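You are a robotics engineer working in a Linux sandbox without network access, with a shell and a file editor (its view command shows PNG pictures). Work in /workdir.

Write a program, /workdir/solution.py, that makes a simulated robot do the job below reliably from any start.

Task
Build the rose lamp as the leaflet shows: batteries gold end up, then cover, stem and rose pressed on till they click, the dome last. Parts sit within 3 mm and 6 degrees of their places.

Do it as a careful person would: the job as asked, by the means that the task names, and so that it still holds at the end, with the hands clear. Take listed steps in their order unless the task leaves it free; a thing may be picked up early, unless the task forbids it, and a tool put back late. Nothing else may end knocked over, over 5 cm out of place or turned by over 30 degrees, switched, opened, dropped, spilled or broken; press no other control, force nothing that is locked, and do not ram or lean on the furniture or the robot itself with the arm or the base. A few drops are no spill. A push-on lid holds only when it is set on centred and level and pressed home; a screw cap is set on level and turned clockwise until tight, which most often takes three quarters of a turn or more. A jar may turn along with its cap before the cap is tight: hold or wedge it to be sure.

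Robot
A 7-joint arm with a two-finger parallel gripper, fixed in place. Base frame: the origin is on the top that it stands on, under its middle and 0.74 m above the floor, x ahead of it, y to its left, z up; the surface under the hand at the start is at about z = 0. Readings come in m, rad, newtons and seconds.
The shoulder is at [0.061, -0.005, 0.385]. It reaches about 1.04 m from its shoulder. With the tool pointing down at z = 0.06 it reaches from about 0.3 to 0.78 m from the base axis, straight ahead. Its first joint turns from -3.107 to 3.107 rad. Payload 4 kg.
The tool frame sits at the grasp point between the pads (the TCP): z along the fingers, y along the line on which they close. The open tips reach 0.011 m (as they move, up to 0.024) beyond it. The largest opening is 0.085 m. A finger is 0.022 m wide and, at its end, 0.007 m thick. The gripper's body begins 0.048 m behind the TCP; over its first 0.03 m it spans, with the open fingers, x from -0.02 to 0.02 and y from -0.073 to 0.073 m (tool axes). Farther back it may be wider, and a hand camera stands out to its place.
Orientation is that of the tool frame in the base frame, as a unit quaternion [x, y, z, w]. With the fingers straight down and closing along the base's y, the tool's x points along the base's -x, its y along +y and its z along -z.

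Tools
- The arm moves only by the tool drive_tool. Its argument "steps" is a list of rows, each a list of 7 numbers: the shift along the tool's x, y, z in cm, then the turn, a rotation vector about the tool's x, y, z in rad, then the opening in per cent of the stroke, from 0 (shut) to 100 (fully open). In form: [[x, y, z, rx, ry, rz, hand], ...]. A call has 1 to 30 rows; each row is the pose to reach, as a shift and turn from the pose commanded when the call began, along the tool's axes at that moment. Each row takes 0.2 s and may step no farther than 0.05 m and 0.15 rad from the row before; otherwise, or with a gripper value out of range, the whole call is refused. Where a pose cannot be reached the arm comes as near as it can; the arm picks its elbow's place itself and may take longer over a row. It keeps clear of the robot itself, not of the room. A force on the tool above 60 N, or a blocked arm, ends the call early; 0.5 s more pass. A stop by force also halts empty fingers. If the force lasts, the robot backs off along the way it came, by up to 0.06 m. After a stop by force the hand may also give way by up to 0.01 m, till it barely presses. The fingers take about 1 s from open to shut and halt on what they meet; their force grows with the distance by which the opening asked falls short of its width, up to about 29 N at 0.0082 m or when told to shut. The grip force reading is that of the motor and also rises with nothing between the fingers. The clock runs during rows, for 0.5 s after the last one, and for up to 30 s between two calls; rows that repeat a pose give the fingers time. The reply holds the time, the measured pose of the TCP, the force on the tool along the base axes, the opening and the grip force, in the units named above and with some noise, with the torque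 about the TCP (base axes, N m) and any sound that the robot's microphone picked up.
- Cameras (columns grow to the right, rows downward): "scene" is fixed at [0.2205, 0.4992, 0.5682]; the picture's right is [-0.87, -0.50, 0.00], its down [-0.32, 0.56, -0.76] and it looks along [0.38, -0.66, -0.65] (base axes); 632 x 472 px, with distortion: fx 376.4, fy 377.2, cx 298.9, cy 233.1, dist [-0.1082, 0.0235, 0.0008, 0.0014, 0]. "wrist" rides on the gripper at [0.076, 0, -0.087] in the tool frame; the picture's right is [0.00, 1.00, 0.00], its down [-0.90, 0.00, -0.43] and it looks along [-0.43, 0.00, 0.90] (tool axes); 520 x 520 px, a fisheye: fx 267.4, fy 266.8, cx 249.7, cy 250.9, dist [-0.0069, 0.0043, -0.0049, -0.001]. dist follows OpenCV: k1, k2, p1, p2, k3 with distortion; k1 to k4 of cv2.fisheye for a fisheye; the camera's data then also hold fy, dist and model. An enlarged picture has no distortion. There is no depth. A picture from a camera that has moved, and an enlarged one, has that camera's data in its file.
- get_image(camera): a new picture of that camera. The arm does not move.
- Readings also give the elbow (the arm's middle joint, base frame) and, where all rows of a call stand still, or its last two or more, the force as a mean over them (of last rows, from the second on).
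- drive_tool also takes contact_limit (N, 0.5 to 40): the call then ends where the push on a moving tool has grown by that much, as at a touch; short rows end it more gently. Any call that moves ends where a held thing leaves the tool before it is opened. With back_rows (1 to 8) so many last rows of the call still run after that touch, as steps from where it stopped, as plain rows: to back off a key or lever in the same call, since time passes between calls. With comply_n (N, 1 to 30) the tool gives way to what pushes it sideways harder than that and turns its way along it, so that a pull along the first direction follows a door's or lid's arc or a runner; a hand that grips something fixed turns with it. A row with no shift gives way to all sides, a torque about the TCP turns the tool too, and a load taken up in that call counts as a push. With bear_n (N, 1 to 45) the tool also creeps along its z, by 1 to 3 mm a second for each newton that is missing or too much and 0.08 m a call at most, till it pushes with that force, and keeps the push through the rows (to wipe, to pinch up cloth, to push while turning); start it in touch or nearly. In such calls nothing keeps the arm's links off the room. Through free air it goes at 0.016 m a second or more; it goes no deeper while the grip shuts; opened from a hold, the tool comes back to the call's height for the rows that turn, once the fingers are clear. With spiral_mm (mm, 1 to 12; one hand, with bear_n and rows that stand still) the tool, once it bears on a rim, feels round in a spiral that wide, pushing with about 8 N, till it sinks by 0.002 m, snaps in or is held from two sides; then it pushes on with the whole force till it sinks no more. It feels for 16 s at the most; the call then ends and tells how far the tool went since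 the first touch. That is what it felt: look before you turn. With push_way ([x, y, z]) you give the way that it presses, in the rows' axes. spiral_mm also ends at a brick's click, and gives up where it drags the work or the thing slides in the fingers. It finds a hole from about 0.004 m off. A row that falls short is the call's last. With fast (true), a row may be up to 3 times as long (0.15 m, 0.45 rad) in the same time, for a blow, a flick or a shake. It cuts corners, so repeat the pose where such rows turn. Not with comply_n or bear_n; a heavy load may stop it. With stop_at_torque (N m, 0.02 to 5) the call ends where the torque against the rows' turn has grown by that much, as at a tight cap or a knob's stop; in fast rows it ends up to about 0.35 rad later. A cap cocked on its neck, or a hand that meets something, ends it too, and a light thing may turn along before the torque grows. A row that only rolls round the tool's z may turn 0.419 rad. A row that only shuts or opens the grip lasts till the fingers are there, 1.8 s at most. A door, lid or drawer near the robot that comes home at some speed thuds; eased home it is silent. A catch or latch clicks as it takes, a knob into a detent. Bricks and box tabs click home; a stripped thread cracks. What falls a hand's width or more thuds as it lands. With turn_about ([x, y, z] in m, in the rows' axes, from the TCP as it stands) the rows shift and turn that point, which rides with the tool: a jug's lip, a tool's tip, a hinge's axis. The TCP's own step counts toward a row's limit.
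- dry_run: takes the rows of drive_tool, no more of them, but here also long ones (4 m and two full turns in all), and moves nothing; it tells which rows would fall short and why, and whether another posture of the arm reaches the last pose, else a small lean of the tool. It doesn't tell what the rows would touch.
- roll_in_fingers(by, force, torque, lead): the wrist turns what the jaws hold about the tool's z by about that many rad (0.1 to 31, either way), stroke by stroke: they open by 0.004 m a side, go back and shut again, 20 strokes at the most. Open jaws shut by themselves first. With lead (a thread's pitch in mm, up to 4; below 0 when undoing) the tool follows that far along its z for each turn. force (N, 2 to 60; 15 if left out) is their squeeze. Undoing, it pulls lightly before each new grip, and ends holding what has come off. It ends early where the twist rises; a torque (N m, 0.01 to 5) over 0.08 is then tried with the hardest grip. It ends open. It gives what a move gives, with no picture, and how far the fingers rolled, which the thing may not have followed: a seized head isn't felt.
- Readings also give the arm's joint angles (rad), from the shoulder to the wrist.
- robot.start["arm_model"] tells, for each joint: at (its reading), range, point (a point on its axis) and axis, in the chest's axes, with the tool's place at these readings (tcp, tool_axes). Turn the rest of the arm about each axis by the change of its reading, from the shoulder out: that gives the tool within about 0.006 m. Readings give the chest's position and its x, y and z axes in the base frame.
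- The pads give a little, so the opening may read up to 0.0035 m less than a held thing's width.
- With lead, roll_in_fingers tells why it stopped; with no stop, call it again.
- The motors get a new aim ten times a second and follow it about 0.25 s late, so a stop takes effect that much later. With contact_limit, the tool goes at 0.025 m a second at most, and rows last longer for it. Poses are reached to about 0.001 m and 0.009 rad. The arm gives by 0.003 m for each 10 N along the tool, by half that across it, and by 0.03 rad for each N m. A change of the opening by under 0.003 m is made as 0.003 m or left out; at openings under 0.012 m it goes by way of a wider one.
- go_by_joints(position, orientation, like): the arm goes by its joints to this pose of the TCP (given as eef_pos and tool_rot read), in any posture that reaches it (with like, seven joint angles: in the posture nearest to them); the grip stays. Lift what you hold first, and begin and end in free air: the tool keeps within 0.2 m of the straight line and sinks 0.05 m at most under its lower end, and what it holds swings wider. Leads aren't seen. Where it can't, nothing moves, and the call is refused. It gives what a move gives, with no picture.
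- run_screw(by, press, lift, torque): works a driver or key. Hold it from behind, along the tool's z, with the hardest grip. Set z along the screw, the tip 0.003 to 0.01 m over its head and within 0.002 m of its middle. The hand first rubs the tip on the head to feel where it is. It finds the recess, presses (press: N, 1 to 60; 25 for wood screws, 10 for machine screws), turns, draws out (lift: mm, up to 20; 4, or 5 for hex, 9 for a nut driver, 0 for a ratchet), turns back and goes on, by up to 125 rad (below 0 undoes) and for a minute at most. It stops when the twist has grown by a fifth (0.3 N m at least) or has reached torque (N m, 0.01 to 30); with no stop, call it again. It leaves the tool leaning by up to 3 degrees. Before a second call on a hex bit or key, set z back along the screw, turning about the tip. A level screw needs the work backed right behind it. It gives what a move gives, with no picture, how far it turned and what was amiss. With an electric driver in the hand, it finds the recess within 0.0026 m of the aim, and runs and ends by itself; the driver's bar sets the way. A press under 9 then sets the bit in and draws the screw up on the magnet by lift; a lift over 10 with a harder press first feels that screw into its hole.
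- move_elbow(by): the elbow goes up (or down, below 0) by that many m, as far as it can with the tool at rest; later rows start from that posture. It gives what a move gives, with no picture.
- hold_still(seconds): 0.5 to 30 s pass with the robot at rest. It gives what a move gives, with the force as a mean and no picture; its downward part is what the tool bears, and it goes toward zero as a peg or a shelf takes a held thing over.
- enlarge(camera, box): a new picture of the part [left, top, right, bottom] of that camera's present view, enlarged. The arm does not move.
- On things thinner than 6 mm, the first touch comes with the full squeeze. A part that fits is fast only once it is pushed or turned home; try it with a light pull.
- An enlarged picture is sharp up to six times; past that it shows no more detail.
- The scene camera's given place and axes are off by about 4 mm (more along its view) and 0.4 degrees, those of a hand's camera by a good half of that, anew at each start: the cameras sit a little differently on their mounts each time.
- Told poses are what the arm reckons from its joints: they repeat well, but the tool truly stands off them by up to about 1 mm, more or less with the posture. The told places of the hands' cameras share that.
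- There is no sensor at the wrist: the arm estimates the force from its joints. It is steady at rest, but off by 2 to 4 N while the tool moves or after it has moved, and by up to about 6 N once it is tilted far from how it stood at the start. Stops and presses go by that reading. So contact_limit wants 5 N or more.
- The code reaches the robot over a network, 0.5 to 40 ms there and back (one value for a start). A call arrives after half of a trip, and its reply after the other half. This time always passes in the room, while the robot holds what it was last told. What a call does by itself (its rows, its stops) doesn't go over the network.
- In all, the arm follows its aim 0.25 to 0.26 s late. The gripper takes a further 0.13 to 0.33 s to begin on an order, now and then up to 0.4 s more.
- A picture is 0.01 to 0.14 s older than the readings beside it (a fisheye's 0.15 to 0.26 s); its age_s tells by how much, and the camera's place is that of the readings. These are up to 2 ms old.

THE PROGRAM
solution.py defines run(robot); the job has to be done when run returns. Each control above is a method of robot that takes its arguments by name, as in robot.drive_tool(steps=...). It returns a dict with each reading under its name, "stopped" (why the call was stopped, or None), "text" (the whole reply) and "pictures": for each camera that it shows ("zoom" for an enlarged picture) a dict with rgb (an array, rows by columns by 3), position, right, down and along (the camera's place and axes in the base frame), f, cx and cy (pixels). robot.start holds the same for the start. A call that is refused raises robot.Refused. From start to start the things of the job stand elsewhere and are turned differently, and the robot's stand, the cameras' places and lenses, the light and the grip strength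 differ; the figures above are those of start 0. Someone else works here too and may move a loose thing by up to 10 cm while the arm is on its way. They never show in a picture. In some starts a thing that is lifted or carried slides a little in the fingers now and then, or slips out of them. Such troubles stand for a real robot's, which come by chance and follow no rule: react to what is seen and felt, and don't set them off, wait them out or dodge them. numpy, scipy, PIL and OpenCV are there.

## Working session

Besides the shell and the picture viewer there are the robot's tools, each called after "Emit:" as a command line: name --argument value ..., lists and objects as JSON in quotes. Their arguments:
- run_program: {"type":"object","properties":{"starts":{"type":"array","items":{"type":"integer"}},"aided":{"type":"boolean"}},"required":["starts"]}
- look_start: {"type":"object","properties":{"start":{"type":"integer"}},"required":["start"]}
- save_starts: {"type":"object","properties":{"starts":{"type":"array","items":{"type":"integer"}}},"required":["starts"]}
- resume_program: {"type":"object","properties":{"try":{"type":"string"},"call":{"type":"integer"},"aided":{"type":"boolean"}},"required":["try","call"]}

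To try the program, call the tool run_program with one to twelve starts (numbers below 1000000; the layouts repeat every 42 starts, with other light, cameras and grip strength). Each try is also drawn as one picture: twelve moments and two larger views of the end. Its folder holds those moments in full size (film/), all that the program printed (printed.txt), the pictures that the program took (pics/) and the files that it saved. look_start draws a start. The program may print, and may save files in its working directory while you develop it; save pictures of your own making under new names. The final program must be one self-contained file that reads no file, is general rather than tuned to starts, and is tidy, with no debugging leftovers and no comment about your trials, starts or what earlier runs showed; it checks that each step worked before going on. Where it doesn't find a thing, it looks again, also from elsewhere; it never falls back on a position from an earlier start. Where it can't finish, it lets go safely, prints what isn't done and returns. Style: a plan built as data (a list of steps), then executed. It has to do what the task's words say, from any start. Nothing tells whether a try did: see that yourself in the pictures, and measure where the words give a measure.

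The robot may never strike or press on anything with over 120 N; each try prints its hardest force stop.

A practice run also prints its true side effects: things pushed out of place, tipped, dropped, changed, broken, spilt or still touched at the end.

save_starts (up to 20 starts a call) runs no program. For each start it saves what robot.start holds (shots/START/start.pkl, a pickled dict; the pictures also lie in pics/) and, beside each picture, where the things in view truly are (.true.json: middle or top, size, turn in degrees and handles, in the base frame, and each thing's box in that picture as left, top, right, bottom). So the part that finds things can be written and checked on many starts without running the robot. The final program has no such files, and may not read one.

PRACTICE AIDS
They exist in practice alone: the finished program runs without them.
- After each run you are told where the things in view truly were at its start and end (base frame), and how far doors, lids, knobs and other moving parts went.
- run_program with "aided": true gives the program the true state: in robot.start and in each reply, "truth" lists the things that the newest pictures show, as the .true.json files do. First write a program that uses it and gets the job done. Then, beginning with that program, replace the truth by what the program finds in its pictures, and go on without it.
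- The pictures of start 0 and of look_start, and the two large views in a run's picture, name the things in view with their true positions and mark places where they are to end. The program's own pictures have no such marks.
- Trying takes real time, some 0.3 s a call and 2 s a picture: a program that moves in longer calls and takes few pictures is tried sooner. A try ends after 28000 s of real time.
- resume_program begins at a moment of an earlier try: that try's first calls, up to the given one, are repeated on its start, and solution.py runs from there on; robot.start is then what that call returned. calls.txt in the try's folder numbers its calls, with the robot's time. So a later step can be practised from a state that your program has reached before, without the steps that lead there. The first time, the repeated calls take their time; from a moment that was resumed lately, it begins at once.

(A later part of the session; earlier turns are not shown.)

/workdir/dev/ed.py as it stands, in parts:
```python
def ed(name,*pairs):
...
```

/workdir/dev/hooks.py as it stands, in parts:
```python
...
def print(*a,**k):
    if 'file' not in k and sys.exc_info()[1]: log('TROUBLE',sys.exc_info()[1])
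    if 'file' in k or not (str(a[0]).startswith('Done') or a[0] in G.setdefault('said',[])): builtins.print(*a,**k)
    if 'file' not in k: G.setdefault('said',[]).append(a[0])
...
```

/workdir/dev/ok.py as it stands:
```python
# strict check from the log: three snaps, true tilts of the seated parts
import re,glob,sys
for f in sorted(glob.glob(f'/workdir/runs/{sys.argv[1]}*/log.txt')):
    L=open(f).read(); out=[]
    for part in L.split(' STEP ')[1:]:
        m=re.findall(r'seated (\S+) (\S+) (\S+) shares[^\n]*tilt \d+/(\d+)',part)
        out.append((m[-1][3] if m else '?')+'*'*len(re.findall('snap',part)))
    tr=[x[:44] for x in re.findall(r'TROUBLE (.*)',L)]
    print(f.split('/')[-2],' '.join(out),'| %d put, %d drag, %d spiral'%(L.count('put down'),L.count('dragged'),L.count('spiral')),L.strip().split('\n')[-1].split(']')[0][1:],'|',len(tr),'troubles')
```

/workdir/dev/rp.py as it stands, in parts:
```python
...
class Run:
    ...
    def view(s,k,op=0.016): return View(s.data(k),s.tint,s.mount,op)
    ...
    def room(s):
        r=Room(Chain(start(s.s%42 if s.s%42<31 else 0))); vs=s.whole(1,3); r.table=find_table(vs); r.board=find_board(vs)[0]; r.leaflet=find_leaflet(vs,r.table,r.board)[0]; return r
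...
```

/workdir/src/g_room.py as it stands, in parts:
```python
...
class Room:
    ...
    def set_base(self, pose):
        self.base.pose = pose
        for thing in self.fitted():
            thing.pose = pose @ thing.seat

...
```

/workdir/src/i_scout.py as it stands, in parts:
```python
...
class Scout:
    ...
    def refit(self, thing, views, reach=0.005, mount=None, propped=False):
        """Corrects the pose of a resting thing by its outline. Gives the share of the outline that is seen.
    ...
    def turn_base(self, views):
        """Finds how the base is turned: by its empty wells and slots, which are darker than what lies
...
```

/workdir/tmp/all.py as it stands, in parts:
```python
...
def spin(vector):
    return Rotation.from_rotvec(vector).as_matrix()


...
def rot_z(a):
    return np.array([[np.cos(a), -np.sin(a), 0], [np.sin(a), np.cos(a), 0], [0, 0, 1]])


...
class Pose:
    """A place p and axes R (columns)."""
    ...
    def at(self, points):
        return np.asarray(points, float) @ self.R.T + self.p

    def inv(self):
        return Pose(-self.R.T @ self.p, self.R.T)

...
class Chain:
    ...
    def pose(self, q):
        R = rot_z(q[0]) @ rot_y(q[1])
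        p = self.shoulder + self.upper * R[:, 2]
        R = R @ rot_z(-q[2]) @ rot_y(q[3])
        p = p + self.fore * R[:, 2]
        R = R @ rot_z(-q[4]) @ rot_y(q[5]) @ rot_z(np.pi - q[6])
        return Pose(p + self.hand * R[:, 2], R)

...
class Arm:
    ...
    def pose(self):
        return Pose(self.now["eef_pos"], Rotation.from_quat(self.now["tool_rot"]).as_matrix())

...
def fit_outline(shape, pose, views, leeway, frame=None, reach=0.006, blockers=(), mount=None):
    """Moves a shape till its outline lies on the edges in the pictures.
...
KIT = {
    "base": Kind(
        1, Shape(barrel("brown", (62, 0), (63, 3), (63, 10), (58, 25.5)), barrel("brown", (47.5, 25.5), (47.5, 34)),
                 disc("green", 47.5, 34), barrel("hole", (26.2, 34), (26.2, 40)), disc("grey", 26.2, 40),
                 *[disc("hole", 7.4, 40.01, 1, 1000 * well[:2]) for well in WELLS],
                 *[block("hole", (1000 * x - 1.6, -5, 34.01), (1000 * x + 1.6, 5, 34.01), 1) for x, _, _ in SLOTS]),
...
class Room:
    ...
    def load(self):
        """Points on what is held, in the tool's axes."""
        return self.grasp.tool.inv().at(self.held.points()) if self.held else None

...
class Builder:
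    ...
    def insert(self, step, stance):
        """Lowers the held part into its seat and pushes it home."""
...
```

```bash
cd /workdir/dev; cat > t_98b.py <<'E'
from rp import *
R=Run('032_start98'); F=pickle.load(open(R.d+'/fits.pkl','rb'))
f=[x for x in F if x[0]==11 and x[1]==['base']][-1]
views=[R.view(k) for k in range(8,12)]
sh=KIT['base'].shape
for z in (-8,-4,0,4,8,12,16):
  for reach in (0.005,0.008,0.016):
    R.mount[:]=[0,0,z/1000,0,0,0]; t=time.time()
    p0=Pose(f[2],f[3]); 
    p,s=fit_outline(sh,p0,views,[0.004,0.004,1e-5,1e-4,1e-4,0.03],Pose(p0.at([0,0,0.02])),reach,(),R.mount)
    print(z,reach,'%.2f'%s,np.round(1000*R.mount,1),1000*p.p,'%.1fs'%(time.time()-t))
E
python3 t_98b.py
```

```text
-8 0.005 0.70 [-0.2 -3.3 -2.   7.2 -4.6  1.5] [399.3496 111.7232  -0.0002] 0.7s
-8 0.008 0.70 [-0.1 -3.3 -2.   7.3 -5.2  1.5] [399.34   111.7237  -0.0003] 0.3s
-8 0.016 0.70 [-0.1 -3.3 -2.   7.3 -5.2  1.5] [399.3401 111.7239  -0.0003] 0.4s
-4 0.005 0.66 [-0.4 -3.7 -2.1  4.8 -3.2  1.3] [399.3885 111.723   -0.0001] 0.3s
-4 0.008 0.70 [-0.1 -3.3 -2.   7.3 -5.2  1.5] [399.34   111.7237  -0.0003] 0.3s
-4 0.016 0.70 [-0.1 -3.3 -2.   7.3 -5.2  1.5] [399.3401 111.724   -0.0003] 0.4s
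0 0.005 0.24 [-0.1 -1.7 -1.2  0.9 -0.8 -2.6] [401.0042 109.5152  -0.0012] 0.3s
0 0.008 0.70 [-0.1 -3.3 -2.   7.3 -5.2  1.5] [399.3404 111.7243  -0.0003] 0.3s
0 0.016 0.70 [-0.1 -3.3 -2.   7.3 -5.2  1.5] [399.3405 111.7238  -0.0003] 0.4s
4 0.005 0.22 [-0.4 -0.3 -0.6  0.4  0.8 -1.4] [401.6039 108.0007  -0.0012] 0.3s
4 0.008 0.69 [-0.3 -3.3 -2.1  6.9 -4.   1.4] [399.3599 111.7239  -0.0002] 0.3s
4 0.016 0.70 [-0.1 -3.3 -2.   7.3 -5.2  1.5] [399.3402 111.7238  -0.0003] 0.4s
8 0.005 0.22 [-0.5 -0.3 -0.5  0.3  0.6 -1.6] [401.4667 107.896   -0.0012] 0.3s
8 0.008 0.65 [-0.4 -3.7 -2.1  4.5 -3.2  1.2] [399.3902 111.7222  -0.0001] 0.3s
8 0.016 0.70 [-0.1 -3.3 -2.   7.3 -5.2  1.5] [399.3405 111.7238  -0.0003] 0.4s
12 0.005 0.16 [ -0.7  -3.6   3.5 -11.1  -2.    0.2] [401.7438 109.0337  -0.0011] 0.3s
12 0.008 0.26 [-0.4 -2.7 -1.4  0.3 -1.  -1. ] [400.3443 110.2433  -0.0011] 0.3s
12 0.016 0.70 [-0.1 -3.3 -2.   7.3 -5.2  1.5] [399.3403 111.7238  -0.0003] 0.4s
16 0.005 0.15 [ -1.1  -3.4   5.7 -14.1  -0.9   2. ] [402.3368 108.3709  -0.0011] 0.3s
16 0.008 0.25 [-0.5 -1.7 -1.   0.4 -0.3 -1.7] [400.814  109.2395  -0.0011] 0.3s
16 0.016 0.70 [-0.1 -3.3 -2.   7.3 -5.2  1.5] [399.3402 111.7238  -0.0003] 0.4s
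```

```bash
cd /workdir/dev; cat > t_cal2.py <<'E'
from rp import *
from multiprocessing import Pool
cv2.setNumThreads(1)
sh=KIT['base'].shape
def one(d):
    try: F=pickle.load(open(d+'/fits.pkl','rb'))
    except Exception as e: return
    f=next((f for f in F or [] if np.any(f[8]!=0)),None)
    if f is None or f[6]<0.5: return
    R=Run(d.split('/')[-1]); rng=np.random.default_rng(R.s); out=[]
    for rep in range(2):
        views=[R.view(k) for k in range(f[0]-3,f[0]+1)]
        new=np.r_[rng.normal(0,0.004,2),rng.normal(0.003,0.005),rng.normal(0,0.008,3)]
        M=lambda m:Pose(m[:3],spin(m[3:]))
        for v in views: v.told=v.told@M(f[8])@M(new).inv()
        p0=Pose(f[4]+np.r_[rng.normal(0,0.004,2),0],rot_z(rng.uniform(0,6.28)))
        res=[]
        for reach in (0.005,0.008,0.016,0.024):
            R.mount[:]=0
            p,s=fit_outline(sh,p0,views,[0.004,0.004,1e-5,1e-4,1e-4,0.03],Pose(p0.at([0,0,0.02])),reach,(),R.mount)
            res.append((s,1000*np.linalg.norm(p.p-f[4])))
        out.append((d.split('/')[-1],np.round(1000*new,0),res))
    return out
with Pool(os.cpu_count()) as P: r=[x for o in P.map(one,sorted(glob.glob('/workdir/runs/0[23]*'))[-70:]) if o for x in o]
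for n,m,res in r:
    if any(e>0.6 for s,e in res[2:]) or max(res)[1]>0.6: print(n,m,' '.join('%.2f/%.1f'%x for x in res))
print(len(r),[sum(x[2][k][1]<0.6 for x in r) for k in range(4)],sum(max(x[2])[1]<0.6 for x in r), min(max(x[2])[0] for x in r))
E
nproc; time python3 t_cal2.py
```

```text
2
136 [np.int64(99), np.int64(123), np.int64(136), np.int64(136)] 136 0.5572967678746327
real	3m5.300s
user	5m27.942s
sys	0m6.917s
```

```bash
cd /workdir; cat dev/ed.py; cat > tmp/e.py <<'E'
import sys; sys.path.insert(0,'/workdir/dev')
from ed import ed
ed('i',
'''        first = thing.name == "base" and not self.calibrated
        before, fresh = thing.pose, not thing.views
        count = 4 if thing.name == "base" else 2 + min(thing.misses, 2)
        for _ in range(3):
''','''        mount = self.eye.mount if thing.name == "base" and not self.calibrated else None
        before, fresh = thing.pose, not thing.views
        count = 4 if thing.name == "base" else 2 + min(thing.misses, 2)
        for tries_left in (2, 1, 0):
''',
'''        """Looks closely at a thing and corrects its pose. One that isn't there is forgotten."""
''','''        """Looks closely at a thing and corrects its pose. One that isn't there is forgotten.
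        The first pictures of the base, from all sides, also show how the camera sits on its mount."""
''',
'''            if thing.name == "base":
                self.room.set_base(Pose(thing.pose.p, before.R))
                if fresh or np.linalg.norm(thing.pose.p - before.p) > 0.003:
                    self.turn_base(views)
            if self.refit(thing, views, mount=self.eye.mount if first else None) < 0.12 or likeness < 0.35:
                break
            self.calibrated |= first
''','''            if mount is not None:
                mount[:] = 0
                self.calibrated = self.refit(thing, views, 0.016, mount) > 0.5
                if tries_left and not self.calibrated:
                    continue
            if thing.name == "base":
                self.room.set_base(Pose(thing.pose.p, before.R))
                if fresh or mount is not None or np.linalg.norm(thing.pose.p - before.p) > 0.003:
                    self.turn_base(views)
            if self.refit(thing, views, mount=mount) < 0.12 or likeness < 0.35:
                break
''')
E
python3 tmp/e.py; ./build.sh dev/hooks.py; sed -n '/def measure/,/return False/p' src/i_scout.py; grep -n "def set_base" -A12 src/g_room.py; for s in 129 133 97 99 100; do echo == $s; grep -n "drag\|TROUBLE" runs/032_start$s/log.txt; done
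```

```text
def ed(name,*pairs):
    import glob
    p=glob.glob(f'/workdir/src/{name}_*.py')[0] if len(name)==1 else name; s=open(p).read()
    for a,b in zip(pairs[::2],pairs[1::2]):
        if isinstance(a,tuple):
            i=s.index(a[0]); j=s.index(a[1],i) if a[1] else len(s); s=s[:i]+b+s[j:]
        else:
            assert s.count(a)==1,(s.count(a),a); s=s.replace(a,b)
    open(p,'w').write(s)
    def measure(self, thing):
        """Looks closely at a thing and corrects its pose. One that isn't there is forgotten.
        The first pictures of the base, from all sides, also show how the camera sits on its mount."""
        mount = self.eye.mount if thing.name == "base" and not self.calibrated else None
        before, fresh = thing.pose, not thing.views
        count = 4 if thing.name == "base" else 2 + min(thing.misses, 2)
        for tries_left in (2, 1, 0):
            aimed = thing.centre
            thing.views = views = self.close_views(thing, aimed, thing.radius + 0.015, count)
            likeness = self.locate(thing, views) if views else 0.0
            if likeness < 0.25:
                break
            if np.linalg.norm(thing.centre - aimed) > 0.012:
                continue
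            if mount is not None:
                mount[:] = 0
                self.calibrated = self.refit(thing, views, 0.016, mount) > 0.5
                if tries_left and not self.calibrated:
                    continue
            if thing.name == "base":
                self.room.set_base(Pose(thing.pose.p, before.R))
                if fresh or mount is not None or np.linalg.norm(thing.pose.p - before.p) > 0.003:
                    self.turn_base(views)
            if self.refit(thing, views, mount=mount) < 0.12 or likeness < 0.35:
                break
            if thing.name == "stem" and abs(thing.pose.axis[2]) < 0.7:
                self.turn_stem(thing, views)
            return True
        self.room.things.remove(thing)
        return False
35:    def set_base(self, pose):
36-        self.base.pose = pose
37-        for thing in self.fitted():
38-            thing.pose = pose @ thing.seat
39-
40-    def fixtures(self):
41-        """The table; the robot's plate, mast and trunk; the board; the leaflet, the walls and the shelf."""
42-        trunk = Pose(self.chain.shoulder * [1, 1, 0])
43-        solids = [solid(ORIGIN, (-3, -3, -1), (3, 3, 0)), solid(ORIGIN, (-0.1, -0.14, 0), (0.13, 0.23, 0.11)),
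44-                  solid(Pose([-0.05, 0.17, 0]), (-0.04, -0.04, 0), (0.04, 0.04, 2), True),
45-                  solid(trunk, (-0.07, -0.07, 0), (0.07, 0.07, 0.45), True),
46-                  solid(self.board, -BOARD, BOARD + BOARD_TOP * UP)]
47-        if self.leaflet:
== 129
50:[263 p62 423/321s]   drag cover [686.5 163.4  41.9] [-42.4 -42.4   0. ]
54:[269 p62 448/334s]   dragged [ 0.6 -0.  72.3]
73:[359 p84 583/440s]   drag stem [780.9 313.1  36.7] [-11.5  27.7   0. ]
77:[366 p84 608/448s]   dragged [ 0.3 -0.2 32.4]
129:[640 p142 1041/766s]   drag rose [626.6 211.2  52.9] [-27.7 -11.5   0. ]
133:[646 p142 1061/773s]   dragged [ 0.   0.2 66.8]
== 133
54:[306 p71 498/366s]   drag cover [420.3 501.3  41.9] [-11.5 -27.7   0. ]
58:[312 p71 521/379s]   dragged [-0.1  0.2 72.1]
78:[417 p95 683/506s]   drag stem [418.9 669.8  35.9] [-55.4  23.    0. ]
82:[424 p95 710/515s]   dragged [-0.3  0.3 24.7]
119:[611 p136 1010/723s] TROUBLE the part slipped out of the fingers
138:[720 p162 1181/840s]   drag rose [303.  498.6  52.9] [-11.5 -27.7   0. ]
142:[726 p162 1204/848s]   dragged [ 0.4  0.3 69.2]
171:[839 p185 1372/951s] TROUBLE the dome touched down early
== 97
55:[297 p72 496/359s]   drag cover [650.4  56.1  41.9] [-27.7 -11.5   0. ]
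59:[303 p72 519/370s]   dragged [ 0.2  0.3 73.8]
77:[405 p94 667/486s]   drag stem [628.2 355.3  34.2] [11.5 27.7  0. ]
81:[412 p94 693/495s]   dragged [-1.4  0.2 40.2]
132:[684 p155 1145/793s]   drag rose [702.4 236.5  34.9] [ 0. 60.  0.]
136:[690 p155 1170/801s]   dragged [-0.4  0.3 58.7]
== 99
51:[270 p64 436/316s]   drag cover [650.3 199.   41.9] [-27.7 -11.5   0. ]
55:[276 p64 460/329s]   dragged [ 0.2  0.2 74.1]
75:[380 p90 614/453s]   drag stem [727.1 362.2  35.9] [ 0. 30.  0.]
79:[387 p90 640/462s]   dragged [ 0.1 -0.2 35.9]
125:[620 p136 1023/736s] TROUBLE the leaf has slid in the fingers
128:[627 p138 1030/741s] TROUBLE the leaf has slid in the fingers
131:[634 p140 1036/749s] TROUBLE the leaf has slid in the fingers
145:[696 p154 1130/815s]   drag rose [517.6 393.2  52.9] [-21.2 -21.2   0. ]
149:[702 p154 1150/823s]   dragged [ 0.1 -0.2 70.2]
== 100
56:[298 p67 478/345s]   drag cover [615.9 233.1  41.9] [-21.2 -21.2   0. ]
60:[304 p67 501/357s]   dragged [ 0.3  0.2 73.7]
122:[572 p127 892/648s]   drag rose [719.1 387.3  36.6] [ 0. 30.  0.]
126:[578 p127 912/656s]   dragged [ 0.6  0.8 67.4]
```

```bash
cd /workdir; sed -n 160,185p runs/032_start133/log.txt; sed -n 112,140p runs/032_start99/log.txt
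```

```text
[812 p180 1330/929s]   measure dome True floor 0.0 share 0.38 err[ 0.5  2.1 -0.5] tilt 0/0 yaw 0/90.0 
[812 p180 1330/929s]   pick dome w20 c0.1 lean 10 roll -0 ease 0.62 op 36 to [216.4 287.6  27. ]
[823 p181 1346/935s]   picked: last look share 0.40 moved [-0.1 -0.1  0. ] rot [ 0.  0. -0.] op 20.0 g 30.0
[823 p181 1346/935s]   insert c0.1 lean 10 roll -0 ease 0.49 op 36
[826 p182 1351/939s]    hold share 0.36 best 0.39 moved [ 0.7 -1.4 -0.3] rot [ 0.5  0.3 -0.1] err[ 0.1 -1.2  5.8] tilt 1/4 yaw 32/127.0
[826 p182 1351/939s]    DRIFT dome [ 2.2 -1.9  5.8] -4
[828 p183 1352/941s]    base share 0.51 moved [0.7 0.3 0. ] rot [0.  0.  0.5] err[1.1 1.9 0. ] tilt 0/0 yaw 174/172.0
[831 p184 1355/944s]    hold share 0.31 best 0.39 moved [0.4 0.1 0.8] rot [-0.1 -0.   0. ] err[ 0.9 -1.6  5.2] tilt 0/3 yaw 32/127.0
[831 p184 1355/944s]    DRIFT dome [ 2.3 -2.2  5.7] -3
[833 p185 1357/945s]    base share 0.52 moved [ 0.  -0.4  0. ] rot [ 0.  -0.   0.1] err[1.1 1.5 0. ] tilt 0/0 yaw 174/172.0
[839 p185 1372/951s]       drive_tool {'contact_limit': 7} p [217.8 290.  193.8] F [1.0, 0.7, 1.4] op 19.7  touch 
[839 p185 1372/951s] TROUBLE the dome touched down early
[843 p185 1377/954s]   insert c0.1 lean 10 roll 0 ease 0.50 op 36
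[846 p186 1380/957s]    hold share 0.42 best 0.42 moved [-1.5 -1.5 -0.5] rot [ 0.5 -0.6 -0.1] err[-0.6 -0.9 -1.1] tilt 1/3 yaw 28/123.0
[846 p186 1380/957s]    DRIFT dome [ 0.2 -0.7 -2.4] -3
[848 p187 1381/959s]    base share 0.54 moved [0.  0.3 0. ] rot [ 0.  -0.   0.1] err[1.1 1.8 0. ] tilt 0/0 yaw 174/172.0
[851 p188 1385/962s]    hold share 0.47 best 0.55 moved [-0.4 -0.4  1.2] rot [ 0.2 -1.4 -0. ] err[-0.3  0.2 -3.8] tilt 1/3 yaw 28/123.0
[851 p188 1385/962s]    DRIFT dome [-0.1 -0.6 -3.4] -2
[853 p189 1386/964s]    base share 0.51 moved [-0.1  0.1  0. ] rot [ 0.  -0.   0.1] err[1.1 1.9 0. ] tilt 0/0 yaw 174/172.0
[861 p190 1402/972s]    hold share 0.33 best 0.37 moved [0.3 1.7 1.2] rot [-0.7  0.6  0.1] err[ 0.  -0.9 -4.4] tilt 1/1 yaw 28/123.0
[861 p190 1402/972s]    DRIFT dome [ 0.5 -0.4 -3. ] 1
[863 p191 1404/973s]    base share 0.42 moved [-0.4 -0.6  0. ] rot [ 0.  0. -0.] err[0.6 1.4 0. ] tilt 0/0 yaw 174/172.0
[869 p191 1413/979s]       drive_tool {'bear_n': 5} p [217.1 287.  185.5] F [0.2, -1.4, 3.4] op 19.7  
[869 p191 1413/979s]   inserted False left [ 0.2 -0.3 -2.9] F [0.2, -1.4, 3.4]
[879 p194 1426/988s]   seated 0.4 -0.4 1.1 shares 0.56 0.56 err[-0.1  0.3 -0.8] tilt 1/0 yaw 174/123.0
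[880 p194 1428/988s] end stray 0.083 shelf 0.099
[560 p125 930/678s]    base share 0.95 moved [ 0.3 -0.2  0. ] rot [0. 0. 0.] err[0.2 1.3 0. ] tilt 0/0 yaw -146/-146.0
[565 p125 936/682s]       drive_tool {'contact_limit': 9} p [444.5 188.7 111.3] F [-1.6, 1.6, 2.3] op 2.0  touch 
[566 p125 940/686s]       drive_tool {'bear_n': 9, 'spiral_mm': 4} p [444.6 188.6 100. ] F [-0.6, 2.9, 1.3] op 2.0  it sank and bears again, or is held from two sides 
[567 p125 943/688s]       drive_tool {'bear_n': 9} p [445.  188.9  99.8] F [-1.9, 2.0, 8.1] op 2.0  
[567 p125 943/688s]   inserted False left [ 1.1 -1.  -0.4] F [-1.9, 2.0, 8.1]
[581 p128 962/699s]   seated 0.5 0.1 0.3 shares 0.48 0.48 err[-0.5  0.7  0.2] tilt 0/0 yaw -146/35.0
[581 p128 962/699s] STEP push leaf 2 into its slot
[594 p131 978/708s]   board 3 share 0.67 moved [ 1.8  0.3 -0. ] rot [-0.  0.  0.]
[600 p133 990/717s]   measure leaf True floor 0.018 share 0.67 err[-0.1  1.3  0. ] tilt 0/0 yaw 45/-135.0 
[600 p133 990/717s]   pick leaf w2 c0.2 lean 20 roll -0 ease 0.60 op 18 to [377.9 151.6  22. ]
[611 p134 1008/725s]   picked: last look share 0.69 moved [0.  0.2 0. ] rot [ 0.  -0.  -0.2] op 2.0 g 25.7
[611 p134 1008/725s]   insert c0.2 lean 20 roll 0 ease 0.40 op 18
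[618 p135 1022/734s]    hold share 0.38 best 0.65 moved [-1.5 -0.   5.9] rot [0.  0.3 0. ] err[ 0.3  0.1 -6.6] tilt 0/0 yaw -146/34.0
[620 p136 1023/736s] TROUBLE the leaf has slid in the fingers
[622 p136 1026/737s]   insert c0.2 lean 20 roll 0 ease 0.41 op 18
[625 p137 1029/740s]    hold share 0.20 best 0.62 moved [-2.5  0.   5.4] rot [-0.  -0.3 -0. ] err[  0.8  -0.1 -13.1] tilt 0/0 yaw -146/34.0
[627 p138 1030/741s] TROUBLE the leaf has slid in the fingers
[629 p138 1033/743s]   insert c0.2 lean 20 roll 0 ease 0.42 op 18
[632 p139 1035/748s]    hold share 0.48 best 0.50 moved [  5.4  -0.  -10.7] rot [-0.   0.7  0. ] err[-0.3  0.2 -0.9] tilt 1/0 yaw -146/34.0
[634 p140 1036/749s] TROUBLE the leaf has slid in the fingers
[636 p140 1039/751s]   insert c0.2 lean 19 roll -0 ease 0.38 op 18
[639 p141 1041/753s]    hold share 0.50 best 0.53 moved [-1.4  0.1 -0.6] rot [ 0.  -0.8 -0. ] err[ 1.1 -0.9 -0.6] tilt 1/1 yaw -146/34.0
[641 p142 1042/755s]    base share 0.93 moved [0. 0. 0.] rot [0.  0.  0.2] err[-0.8  0.7  0. ] tilt 0/0 yaw -146/-146.0
[644 p143 1046/758s]    hold share 0.00 best 0.25 moved [-0. -0. -0.] rot [ 0. -0.  0.] err[ 0.6 -0.5 -0.6] tilt 0/0 yaw -146/34.0
[646 p144 1046/759s]    base share 0.97 moved [ 0.1 -0.1  0. ] rot [0. 0. 0.] err[-0.7  0.6  0. ] tilt 0/0 yaw -146/-146.0
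[651 p144 1052/762s]       drive_tool {'contact_limit': 9} p [380.4 146.9 111.6] F [-1.9, 1.0, 2.1] op 2.0  touch 
[652 p144 1059/768s]       drive_tool {'bear_n': 9, 'spiral_mm': 4} p [381.9 143.9  99.4] F [-0.7, 1.5, 2.3] op 2.0  it sank and bears again, or is held from two sides 
[653 p144 1062/770s]       drive_tool {'bear_n': 9} p [382.1 144.   99.4] F [-1.5, 1.2, 9.2] op 2.0  
[653 p144 1062/770s]   inserted False left [ 2.6 -3.2 -0.8] F [-1.5, 1.2, 9.2]
```

Emit:
run_program --starts '[98,102,107,108,110,112,113,126,127,128,130,131]' --aided true

```text
start 98: the program ran to its end; ended at 1014 s after 643 calls; force stops 0; side effects: none; picture: runs/033_start98/film.png
truly, at the start (base frame, m): lamp base middle [0.4, 0.112, 0.02], turned -115.0 degrees; battery middle [0.626, 0.383, 0.025], turned 151.0 degrees; battery middle [0.455, 0.403, 0.025], turned 61.0 degrees; battery middle [0.465, 0.303, 0.025], turned 118.0 degrees; leaf pick middle [0.675, 0.251, 0.042], turned -135.0 degrees; leaf pick middle [0.633, 0.208, 0.042], turned -135.0 degrees; lamp dome middle [0.411, -0.105, 0.072], turned -55.0 degrees; battery cover middle [0.651, 0.127, 0.037], turned -135.0 degrees; light stem middle [0.552, 0.226, 0.029], turned -135.0 degrees; lamp rose middle [0.692, 0.369, 0.02], turned -114.0 degrees; lamp parts board middle [0.612, 0.23, 0.009], turned -135.0 degrees; rose lamp leaflet middle [0.728, -0.028, 0.133], turned -135.0 degrees
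truly, at the end (base frame, m): lamp base middle [0.4, 0.112, 0.02], turned -115.0 degrees; leaf pick middle [0.416, 0.147, 0.058], turned 65.0 degrees; leaf pick middle [0.384, 0.078, 0.058], turned -115.0 degrees; lamp dome middle [0.399, 0.112, 0.099], turned -25.0 degrees; battery cover middle [0.4, 0.112, 0.053], turned 166.0 degrees; light stem middle [0.4, 0.112, 0.082], turned -149.0 degrees; lamp rose middle [0.4, 0.112, 0.113], turned 21.0 degrees; lamp parts board middle [0.612, 0.229, 0.009], turned -135.0 degrees; rose lamp leaflet middle [0.728, -0.028, 0.133], turned -135.0 degrees

start 102: the program ran to its end; ended at 1029 s after 655 calls; force stops 0; side effects: none; picture: runs/033_start102/film.png
truly, at the start (base frame, m): lamp base middle [0.257, 0.37, 0.02], turned 93.0 degrees; battery middle [0.19, 0.724, 0.025], turned -91.0 degrees; battery middle [0.071, 0.632, 0.025], turned 113.0 degrees; battery middle [0.21, 0.545, 0.029], turned -90.0 degrees; leaf pick middle [0.35, 0.655, 0.042], turned -90.0 degrees; leaf pick middle [0.35, 0.595, 0.042], turned -90.0 degrees; lamp dome middle [0.324, 0.176, 0.072], turned -160.0 degrees; battery cover middle [0.42, 0.55, 0.037], turned -90.0 degrees; light stem middle [0.28, 0.55, 0.029], turned -90.0 degrees; lamp rose middle [0.324, 0.734, 0.02], turned -3.0 degrees; lamp parts board middle [0.32, 0.595, 0.009], turned -90.0 degrees; rose lamp leaflet middle [0.584, 0.526, 0.133], turned -90.0 degrees
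truly, at the end (base frame, m): lamp base middle [0.257, 0.37, 0.02], turned 93.0 degrees; leaf pick middle [0.254, 0.409, 0.058], turned 93.0 degrees; leaf pick middle [0.259, 0.332, 0.058], turned 93.0 degrees; lamp dome middle [0.256, 0.37, 0.099], turned -135.0 degrees; battery cover middle [0.257, 0.37, 0.053], turned 22.0 degrees; lamp rose middle [0.257, 0.37, 0.113], turned 173.0 degrees; lamp parts board middle [0.32, 0.595, 0.009], turned -90.0 degrees; rose lamp leaflet middle [0.584, 0.526, 0.133], turned -90.0 degrees

start 107: the program ran to its end; ended at 1125 s after 718 calls; force stops 0; side effects: none; picture: runs/033_start107/film.png
truly, at the start (base frame, m): lamp base middle [0.464, 0.015, 0.02], turned 39.0 degrees; battery middle [0.666, 0.283, 0.025], turned -126.0 degrees; battery middle [0.624, 0.338, 0.025], turned 41.0 degrees; battery middle [0.789, 0.212, 0.025], turned -95.0 degrees; leaf pick middle [0.675, 0.18, 0.042], turned -135.0 degrees; leaf pick middle [0.633, 0.138, 0.042], turned -135.0 degrees; lamp dome middle [0.345, -0.129, 0.072], turned -19.0 degrees; battery cover middle [0.651, 0.056, 0.037], turned -135.0 degrees; light stem middle [0.449, 0.317, 0.006], turned 46.0 degrees; lamp rose middle [0.812, 0.19, 0.02], turned -60.0 degrees; rose lamp leaflet middle [0.728, -0.099, 0.133], turned -135.0 degrees; lamp parts board middle [0.612, 0.159, 0.009], turned -135.0 degrees
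truly, at the end (base frame, m): lamp base middle [0.464, 0.015, 0.02], turned 40.0 degrees; leaf pick middle [0.494, 0.04, 0.058], turned 40.0 degrees; leaf pick middle [0.434, -0.01, 0.058], turned -140.0 degrees; lamp dome middle [0.465, 0.015, 0.099], turned 11.0 degrees; battery cover middle [0.464, 0.015, 0.053], turned 167.0 degrees; lamp rose middle [0.464, 0.015, 0.113], turned 124.0 degrees; lamp parts board middle [0.612, 0.159, 0.009], turned -135.0 degrees; rose lamp leaflet middle [0.728, -0.099, 0.133], turned -135.0 degrees

start 108: the program ran to its end; ended at 1063 s after 652 calls; force stops 0; side effects: none; picture: runs/033_start108/film.png
truly, at the start (base frame, m): lamp base middle [0.437, -0.069, 0.02], turned -128.0 degrees; battery middle [0.774, -0.077, 0.025], turned 129.0 degrees; battery middle [0.672, 0.109, 0.025], turned -86.0 degrees; battery middle [0.786, -0.291, 0.025], turned -152.0 degrees; leaf pick middle [0.705, -0.2, 0.042], turned -180.0 degrees; leaf pick middle [0.645, -0.2, 0.042], turned 180.0 degrees; lamp dome middle [0.242, -0.24, 0.072], turned -170.0 degrees; battery cover middle [0.6, -0.27, 0.037], turned 180.0 degrees; light stem middle [0.779, -0.214, 0.006], turned 49.0 degrees; lamp rose middle [0.626, -0.123, 0.038], turned 157.0 degrees; rose lamp leaflet middle [0.545, -0.435, 0.133], turned 180.0 degrees
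truly, at the end (base frame, m): lamp base middle [0.456, -0.141, 0.02], turned -127.0 degrees; leaf pick middle [0.479, -0.11, 0.058], turned 53.0 degrees; leaf pick middle [0.433, -0.172, 0.058], turned 53.0 degrees; lamp dome middle [0.457, -0.14, 0.099], turned -131.0 degrees; battery cover middle [0.456, -0.141, 0.053], turned -117.0 degrees; lamp rose middle [0.456, -0.141, 0.113], turned 106.0 degrees; lamp parts board middle [0.645, -0.17, 0.009], turned -180.0 degrees; rose lamp leaflet middle [0.545, -0.435, 0.133], turned 180.0 degrees

start 110: the program ran to its end; ended at 1016 s after 630 calls; force stops 0; side effects: none; picture: runs/033_start110/film.png
truly, at the start (base frame, m): lamp base middle [0.371, 0.071, 0.02], turned -12.0 degrees; battery middle [0.54, 0.357, 0.025], turned -59.0 degrees; battery middle [0.667, 0.323, 0.025], turned -60.0 degrees; battery middle [0.749, 0.321, 0.025], turned -1.0 degrees; leaf pick middle [0.709, 0.221, 0.042], turned -127.0 degrees; leaf pick middle [0.673, 0.173, 0.042], turned -127.0 degrees; lamp dome middle [0.485, -0.087, 0.072], turned -151.0 degrees; battery cover middle [0.701, 0.095, 0.037], turned -127.0 degrees; light stem middle [0.59, 0.18, 0.029], turned -127.0 degrees; lamp rose middle [0.793, 0.18, 0.038], turned -145.0 degrees; rose lamp leaflet middle [0.763, -0.063, 0.133], turned -135.0 degrees; lamp parts board middle [0.649, 0.191, 0.009], turned -127.0 degrees
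truly, at the end (base frame, m): lamp base middle [0.371, 0.071, 0.02], turned -12.0 degrees; leaf pick middle [0.333, 0.079, 0.058], turned 168.0 degrees; leaf pick middle [0.408, 0.063, 0.058], turned 168.0 degrees; lamp dome middle [0.371, 0.071, 0.099], turned -125.0 degrees; battery cover middle [0.371, 0.071, 0.053], turned 129.0 degrees; light stem middle [0.371, 0.072, 0.082], turned -137.0 degrees; lamp rose middle [0.371, 0.072, 0.113], turned 52.0 degrees; lamp parts board middle [0.649, 0.192, 0.009], turned -127.0 degrees; rose lamp leaflet middle [0.763, -0.063, 0.133], turned -135.0 degrees

start 112: the program ran to its end; ended at 972 s after 628 calls; force stops 0; side effects: none; picture: runs/033_start112/film.png
truly, at the start (base frame, m): lamp base middle [0.433, 0.186, 0.02], turned -4.0 degrees; battery middle [0.493, 0.426, 0.025], turned 131.0 degrees; battery middle [0.514, 0.47, 0.025], turned -15.0 degrees; battery middle [0.534, 0.308, 0.029], turned -135.0 degrees; leaf pick middle [0.711, 0.286, 0.042], turned -135.0 degrees; leaf pick middle [0.668, 0.244, 0.042], turned -135.0 degrees; lamp dome middle [0.453, -0.105, 0.072], turned -83.0 degrees; battery cover middle [0.686, 0.163, 0.037], turned -135.0 degrees; light stem middle [0.844, 0.265, 0.006], turned -123.0 degrees; lamp rose middle [0.712, 0.409, 0.02], turned 158.0 degrees; lamp parts board middle [0.647, 0.265, 0.009], turned -135.0 degrees
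truly, at the end (base frame, m): lamp base middle [0.434, 0.186, 0.02], turned -3.0 degrees; leaf pick middle [0.472, 0.184, 0.058], turned 176.0 degrees; leaf pick middle [0.395, 0.189, 0.058], turned 176.0 degrees; lamp dome middle [0.434, 0.186, 0.099], turned -71.0 degrees; battery cover middle [0.434, 0.186, 0.053], turned 140.0 degrees; light stem middle [0.434, 0.186, 0.082], turned -73.0 degrees; lamp rose middle [0.434, 0.186, 0.113], turned -51.0 degrees; lamp parts board middle [0.647, 0.265, 0.009], turned -135.0 degrees; rose lamp leaflet middle [0.763, 0.007, 0.133], turned -135.0 degrees

start 113: the program ran to its end; ended at 1061 s after 670 calls; force stops 0; side effects: none; picture: runs/033_start113/film.png
truly, at the start (base frame, m): lamp base middle [0.283, 0.201, 0.02], turned -2.0 degrees; battery middle [0.38, 0.463, 0.025], turned -55.0 degrees; battery middle [0.445, 0.424, 0.025], turned 70.0 degrees; battery middle [0.428, 0.343, 0.029], turned -135.0 degrees; leaf pick middle [0.605, 0.322, 0.042], turned -135.0 degrees; leaf pick middle [0.562, 0.279, 0.042], turned -135.0 degrees; lamp dome middle [0.333, -0.084, 0.072], turned 42.0 degrees; battery cover middle [0.58, 0.198, 0.037], turned -135.0 degrees; light stem middle [0.481, 0.297, 0.029], turned -135.0 degrees; lamp rose middle [0.583, 0.481, 0.02], turned -78.0 degrees; lamp parts board middle [0.541, 0.3, 0.009], turned -135.0 degrees
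truly, at the end (base frame, m): lamp base middle [0.254, 0.277, 0.02], turned -2.0 degrees; leaf pick middle [0.292, 0.276, 0.058], turned 178.0 degrees; leaf pick middle [0.215, 0.278, 0.058], turned -1.0 degrees; lamp dome middle [0.253, 0.277, 0.099], turned 22.0 degrees; battery cover middle [0.254, 0.277, 0.053], turned -107.0 degrees; light stem middle [0.254, 0.277, 0.082], turned -110.0 degrees; lamp rose middle [0.254, 0.277, 0.114], turned 156.0 degrees; lamp parts board middle [0.541, 0.301, 0.009], turned -135.0 degrees

start 126: the program ran to its end; ended at 1094 s after 675 calls; force stops 0; side effects: none; picture: runs/033_start126/film.png
truly, at the start (base frame, m): lamp base middle [0.442, -0.002, 0.02], turned 150.0 degrees; battery middle [0.492, 0.315, 0.025], turned -40.0 degrees; battery middle [0.52, 0.385, 0.025], turned 146.0 degrees; battery middle [0.499, 0.201, 0.029], turned -135.0 degrees; leaf pick middle [0.675, 0.18, 0.042], turned -135.0 degrees; leaf pick middle [0.633, 0.138, 0.042], turned -135.0 degrees; lamp dome middle [0.411, -0.201, 0.072], turned 63.0 degrees; battery cover middle [0.651, 0.056, 0.037], turned -135.0 degrees; light stem middle [0.751, 0.221, 0.006], turned -19.0 degrees; lamp rose middle [0.745, 0.139, 0.038], turned 5.0 degrees; rose lamp leaflet middle [0.728, -0.099, 0.133], turned -135.0 degrees
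truly, at the end (base frame, m): lamp base middle [0.442, -0.002, 0.02], turned 150.0 degrees; leaf pick middle [0.409, 0.017, 0.058], turned 151.0 degrees; leaf pick middle [0.476, -0.021, 0.058], turned -30.0 degrees; lamp dome middle [0.443, -0.002, 0.099], turned 99.0 degrees; battery cover middle [0.442, -0.002, 0.053], turned 172.0 degrees; lamp rose middle [0.442, -0.002, 0.113], turned -146.0 degrees; lamp parts board middle [0.612, 0.159, 0.009], turned -135.0 degrees; rose lamp leaflet middle [0.728, -0.099, 0.133], turned -135.0 degrees

start 127: the program ran to its end; ended at 981 s after 627 calls; force stops 0; side effects: none; picture: runs/033_start127/film.png
truly, at the start (base frame, m): lamp base middle [0.342, 0.183, 0.02], turned -21.0 degrees; battery middle [0.509, 0.471, 0.025], turned 132.0 degrees; battery middle [0.503, 0.342, 0.029], turned -137.0 degrees; battery middle [0.463, 0.304, 0.029], turned -137.0 degrees; leaf pick middle [0.639, 0.276, 0.042], turned -137.0 degrees; leaf pick middle [0.595, 0.235, 0.042], turned -137.0 degrees; lamp dome middle [0.36, -0.036, 0.072], turned 57.0 degrees; battery cover middle [0.609, 0.153, 0.037], turned -137.0 degrees; light stem middle [0.514, 0.256, 0.029], turned -137.0 degrees; lamp rose middle [0.679, 0.352, 0.02], turned -141.0 degrees; lamp parts board middle [0.574, 0.257, 0.009], turned -137.0 degrees
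truly, at the end (base frame, m): lamp base middle [0.342, 0.184, 0.02], turned -21.0 degrees; leaf pick middle [0.378, 0.17, 0.058], turned 158.0 degrees; leaf pick middle [0.306, 0.197, 0.058], turned -22.0 degrees; lamp dome middle [0.343, 0.184, 0.099], turned 94.0 degrees; battery cover middle [0.342, 0.184, 0.053], turned -145.0 degrees; light stem middle [0.343, 0.184, 0.082], turned -132.0 degrees; lamp rose middle [0.343, 0.184, 0.113], turned 74.0 degrees; lamp parts board middle [0.575, 0.257, 0.009], turned -137.0 degrees; rose lamp leaflet middle [0.693, 0.007, 0.133], turned -135.0 degrees

start 128: the program ran to its end; ended at 969 s after 605 calls; force stops 0; side effects: none; picture: runs/033_start128/film.png
truly, at the start (base frame, m): lamp base middle [0.488, 0.075, 0.02], turned 148.0 degrees; battery middle [0.636, 0.383, 0.025], turned -24.0 degrees; battery middle [0.516, 0.362, 0.025], turned 16.0 degrees; battery middle [0.708, 0.347, 0.025], turned 110.0 degrees; leaf pick middle [0.711, 0.216, 0.042], turned -135.0 degrees; leaf pick middle [0.668, 0.173, 0.042], turned -135.0 degrees; lamp dome middle [0.434, -0.127, 0.072], turned -106.0 degrees; battery cover middle [0.686, 0.092, 0.037], turned -135.0 degrees; light stem middle [0.587, 0.191, 0.029], turned -135.0 degrees; lamp rose middle [0.749, 0.166, 0.038], turned -130.0 degrees; rose lamp leaflet middle [0.763, -0.063, 0.133], turned -135.0 degrees; lamp parts board middle [0.647, 0.194, 0.009], turned -135.0 degrees
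truly, at the end (base frame, m): lamp base middle [0.489, 0.075, 0.02], turned 148.0 degrees; leaf pick middle [0.522, 0.055, 0.058], turned 148.0 degrees; leaf pick middle [0.456, 0.096, 0.058], turned 149.0 degrees; lamp dome middle [0.489, 0.076, 0.099], turned -70.0 degrees; battery cover middle [0.489, 0.075, 0.053], turned 141.0 degrees; lamp rose middle [0.489, 0.075, 0.113], turned 88.0 degrees; lamp parts board middle [0.647, 0.194, 0.009], turned -135.0 degrees; rose lamp leaflet middle [0.763, -0.063, 0.133], turned -135.0 degrees

start 130: the program ran to its end; ended at 1149 s after 712 calls; force stops 0; side effects: none; picture: runs/033_start130/film.png
truly, at the start (base frame, m): lamp base middle [0.348, -0.142, 0.02], turned -5.0 degrees; battery middle [0.593, -0.013, 0.025], turned 165.0 degrees; battery middle [0.644, -0.039, 0.025], turned -40.0 degrees; battery middle [0.707, -0.136, 0.025], turned -10.0 degrees; leaf pick middle [0.605, -0.3, 0.042], turned -180.0 degrees; leaf pick middle [0.545, -0.3, 0.042], turned 180.0 degrees; lamp dome middle [0.182, -0.286, 0.072], turned -164.0 degrees; battery cover middle [0.5, -0.37, 0.037], turned 180.0 degrees; light stem middle [0.675, -0.237, 0.006], turned 94.0 degrees; lamp rose middle [0.589, -0.375, 0.038], turned 135.0 degrees; rose lamp leaflet middle [0.45, -0.533, 0.133], turned -179.0 degrees
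truly, at the end (base frame, m): lamp base middle [0.311, -0.095, 0.02], turned -3.0 degrees; leaf pick middle [0.349, -0.097, 0.058], turned -3.0 degrees; leaf pick middle [0.272, -0.093, 0.058], turned 177.0 degrees; lamp dome middle [0.31, -0.095, 0.099], turned -123.0 degrees; battery cover middle [0.311, -0.095, 0.053], turned 123.0 degrees; lamp rose middle [0.311, -0.094, 0.113], turned -99.0 degrees; lamp parts board middle [0.545, -0.27, 0.009], turned 180.0 degrees
set the dome over it all: the part slipped out of the fingers

start 131: the program ran to its end; ended at 980 s after 619 calls; force stops 0; side effects: none; picture: runs/033_start131/film.png
truly, at the start (base frame, m): lamp base middle [0.342, -0.125, 0.02], turned 48.0 degrees; battery middle [0.776, -0.102, 0.025], turned -161.0 degrees; battery middle [0.704, -0.084, 0.025], turned 58.0 degrees; battery middle [0.628, -0.117, 0.025], turned -89.0 degrees; leaf pick middle [0.705, -0.3, 0.042], turned 180.0 degrees; leaf pick middle [0.645, -0.3, 0.042], turned 180.0 degrees; lamp dome middle [0.31, -0.339, 0.072], turned 177.0 degrees; battery cover middle [0.6, -0.37, 0.037], turned 180.0 degrees; light stem middle [0.6, -0.23, 0.029], turned 180.0 degrees; lamp rose middle [0.778, -0.323, 0.02], turned 17.0 degrees; rose lamp leaflet middle [0.535, -0.532, 0.133], turned 179.0 degrees; lamp parts board middle [0.645, -0.27, 0.009], turned -180.0 degrees
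truly, at the end (base frame, m): lamp base middle [0.343, -0.125, 0.02], turned 48.0 degrees; leaf pick middle [0.368, -0.096, 0.058], turned 49.0 degrees; leaf pick middle [0.317, -0.153, 0.058], turned 48.0 degrees; lamp dome middle [0.342, -0.124, 0.099], turned -137.0 degrees; battery cover middle [0.343, -0.125, 0.053], turned 86.0 degrees; lamp rose middle [0.343, -0.124, 0.113], turned 176.0 degrees; lamp parts board middle [0.645, -0.27, 0.009], turned -180.0 degrees
```

```bash
cd /workdir; python3 dev/ok.py 033; grep -H TROUBLE runs/033_*/log.txt; grep -n "STEP set the dome" -A40 runs/033_start130/log.txt
```

```text
033_start102 0 0 0 0* 0* 0 0 0* 0 | 0 put, 0 drag, 1 spiral 655 p151 1029/1049s | 0 troubles
033_start107 0 0 0 0* 0* 0 0 1* 0 | 1 put, 0 drag, 2 spiral 718 p165 1125/1174s | 0 troubles
033_start108 0 0 0 0* 0* 0 0 1* 0 | 1 put, 0 drag, 1 spiral 652 p138 1063/1084s | 0 troubles
033_start110 0 0 0 0* 1* 0 0 1* 0 | 0 put, 0 drag, 0 spiral 630 p141 1016/1018s | 0 troubles
033_start112 0 0 0 0* 1* 0 0 1* 0 | 0 put, 0 drag, 0 spiral 628 p141 972/983s | 0 troubles
033_start113 0 0 0 0* 0* 0 0 1* 0 | 0 put, 0 drag, 0 spiral 670 p151 1061/1100s | 0 troubles
033_start126 0 0 0 0* 1* 0 0 0* 0 | 1 put, 0 drag, 1 spiral 675 p149 1094/1130s | 0 troubles
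033_start127 0 0 0 0* 0* 0 0 1* 0 | 0 put, 0 drag, 1 spiral 627 p142 981/1014s | 0 troubles
033_start128 0 0 0 0* 0* 0 0 0* 0 | 0 put, 0 drag, 1 spiral 605 p136 970/978s | 0 troubles
033_start130 0 0 0 0* 1* 0 0 2* 0 | 0 put, 0 drag, 1 spiral 712 p164 1149/1187s | 1 troubles
033_start131 0 0 0 0* 1* 0 0 0* 0 | 0 put, 0 drag, 1 spiral 619 p141 980/962s | 0 troubles
033_start98 0 0 0 0* 0* 0 0 1* 0 | 0 put, 0 drag, 0 spiral 643 p148 1014/1056s | 0 troubles
runs/033_start130/log.txt:[628 p144 1026/1117s] TROUBLE the part slipped out of the fingers
127:[600 p138 984/1095s] STEP set the dome over it all
128-[609 p141 995/1102s]   board 3 share 0.79 moved [ 0.2 -0.2 -0. ] rot [-0.  0. -0.]
129-[617 p143 1007/1110s]   measure dome True floor 0.0 share 0.47 err[-0.7  0.3 -0.5] tilt 0/0 yaw 0/-164.0 
130-[617 p143 1007/1110s]   pick dome w20 c0.1 lean 10 roll 0 ease 0.42 op 36 to [310.5 -95.3  27. ]
131-[628 p144 1026/1117s]       drive_tool {} p [ 181.8 -288.3  191.8] F [0.8, -0.1, 0.4] op 0.0  the held thing left the tool 
132-[628 p144 1026/1117s] TROUBLE the part slipped out of the fingers
133-[635 p146 1036/1122s]   board 2 share 0.85 moved [-0.9  0.8 -0. ] rot [-0.  -0.   0.1]
134-[655 p152 1065/1139s]   measure dome True floor 0.0 share 0.49 err[-0.9 -0.3 -0.5] tilt 0/0 yaw -0/-165.0 
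135-[655 p152 1065/1139s]   found 6 ['dome[ 180 -288   71]'] missing []
136-[663 p154 1079/1147s]   measure dome True floor 0.0 share 0.46 err[-0.5 -0.5 -0.5] tilt 0/0 yaw -0/-165.0 
137-[663 p154 1079/1147s]   pick dome w20 c0.1 lean 10 roll 0 ease 0.43 op 36 to [310.5 -95.3  27. ]
138-[674 p155 1097/1153s]   picked: last look share 0.48 moved [-0.   0.1  0. ] rot [ 0.  0. -0.] op 19.7 g 32.2
139-[674 p155 1097/1153s]   insert c0.1 lean 10 roll -0 ease 0.30 op 36
140-[678 p156 1102/1157s]    hold share 0.57 best 0.57 moved [-0.9 -0.1 -0.6] rot [ 0.2 -0.4 -0. ] err[-0.5 -0.7  0.3] tilt 0/0 yaw 42/-123.0
141-[680 p157 1104/1159s]    base share 0.50 moved [0.4 0.1 0. ] rot [ 0.  -0.  -0.1] err[-0.2 -0.1  0. ] tilt 0/0 yaw -3/-3.0
142-[683 p158 1107/1162s]    hold share 0.57 best 0.57 moved [-0.3  0.1  0.1] rot [-0.  0.  0.] err[-0.1 -0.5  0.3] tilt 0/0 yaw 42/-123.0
143-[685 p159 1109/1163s]    base share 0.54 moved [-0.4  0.1  0. ] rot [ 0. -0.  0.] err[-0.6 -0.   0. ] tilt 0/0 yaw -3/-3.0
144-[693 p160 1125/1171s]    hold share 0.39 best 0.44 moved [ 1.3 -0.6 -0.7] rot [ 0.1  0.5 -0. ] err[ 0.2 -0.6  0.8] tilt 1/1 yaw 41/-123.0
145-[695 p161 1126/1173s]    base share 0.38 moved [-0.   0.4  0. ] rot [ 0.  -0.   0.1] err[-0.6  0.4  0. ] tilt 0/0 yaw -3/-3.0
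146-[701 p161 1135/1179s]       drive_tool {'bear_n': 5} p [312.3 -95.4 178.3] F [2.7, -0.6, 3.9] op 19.7  
147-[701 p161 1135/1179s]   inserted False left [ 0.1 -0.1  0.8] F [2.7, -0.6, 3.9]
148-[711 p164 1148/1186s]   seated 0.9 -0.2 0.6 shares 0.51 0.53 err[-0.6 -0.7 -0.7] tilt 1/0 yaw -3/-123.0
149-[712 p164 1149/1187s] end stray 0.075 shelf 0.114
```

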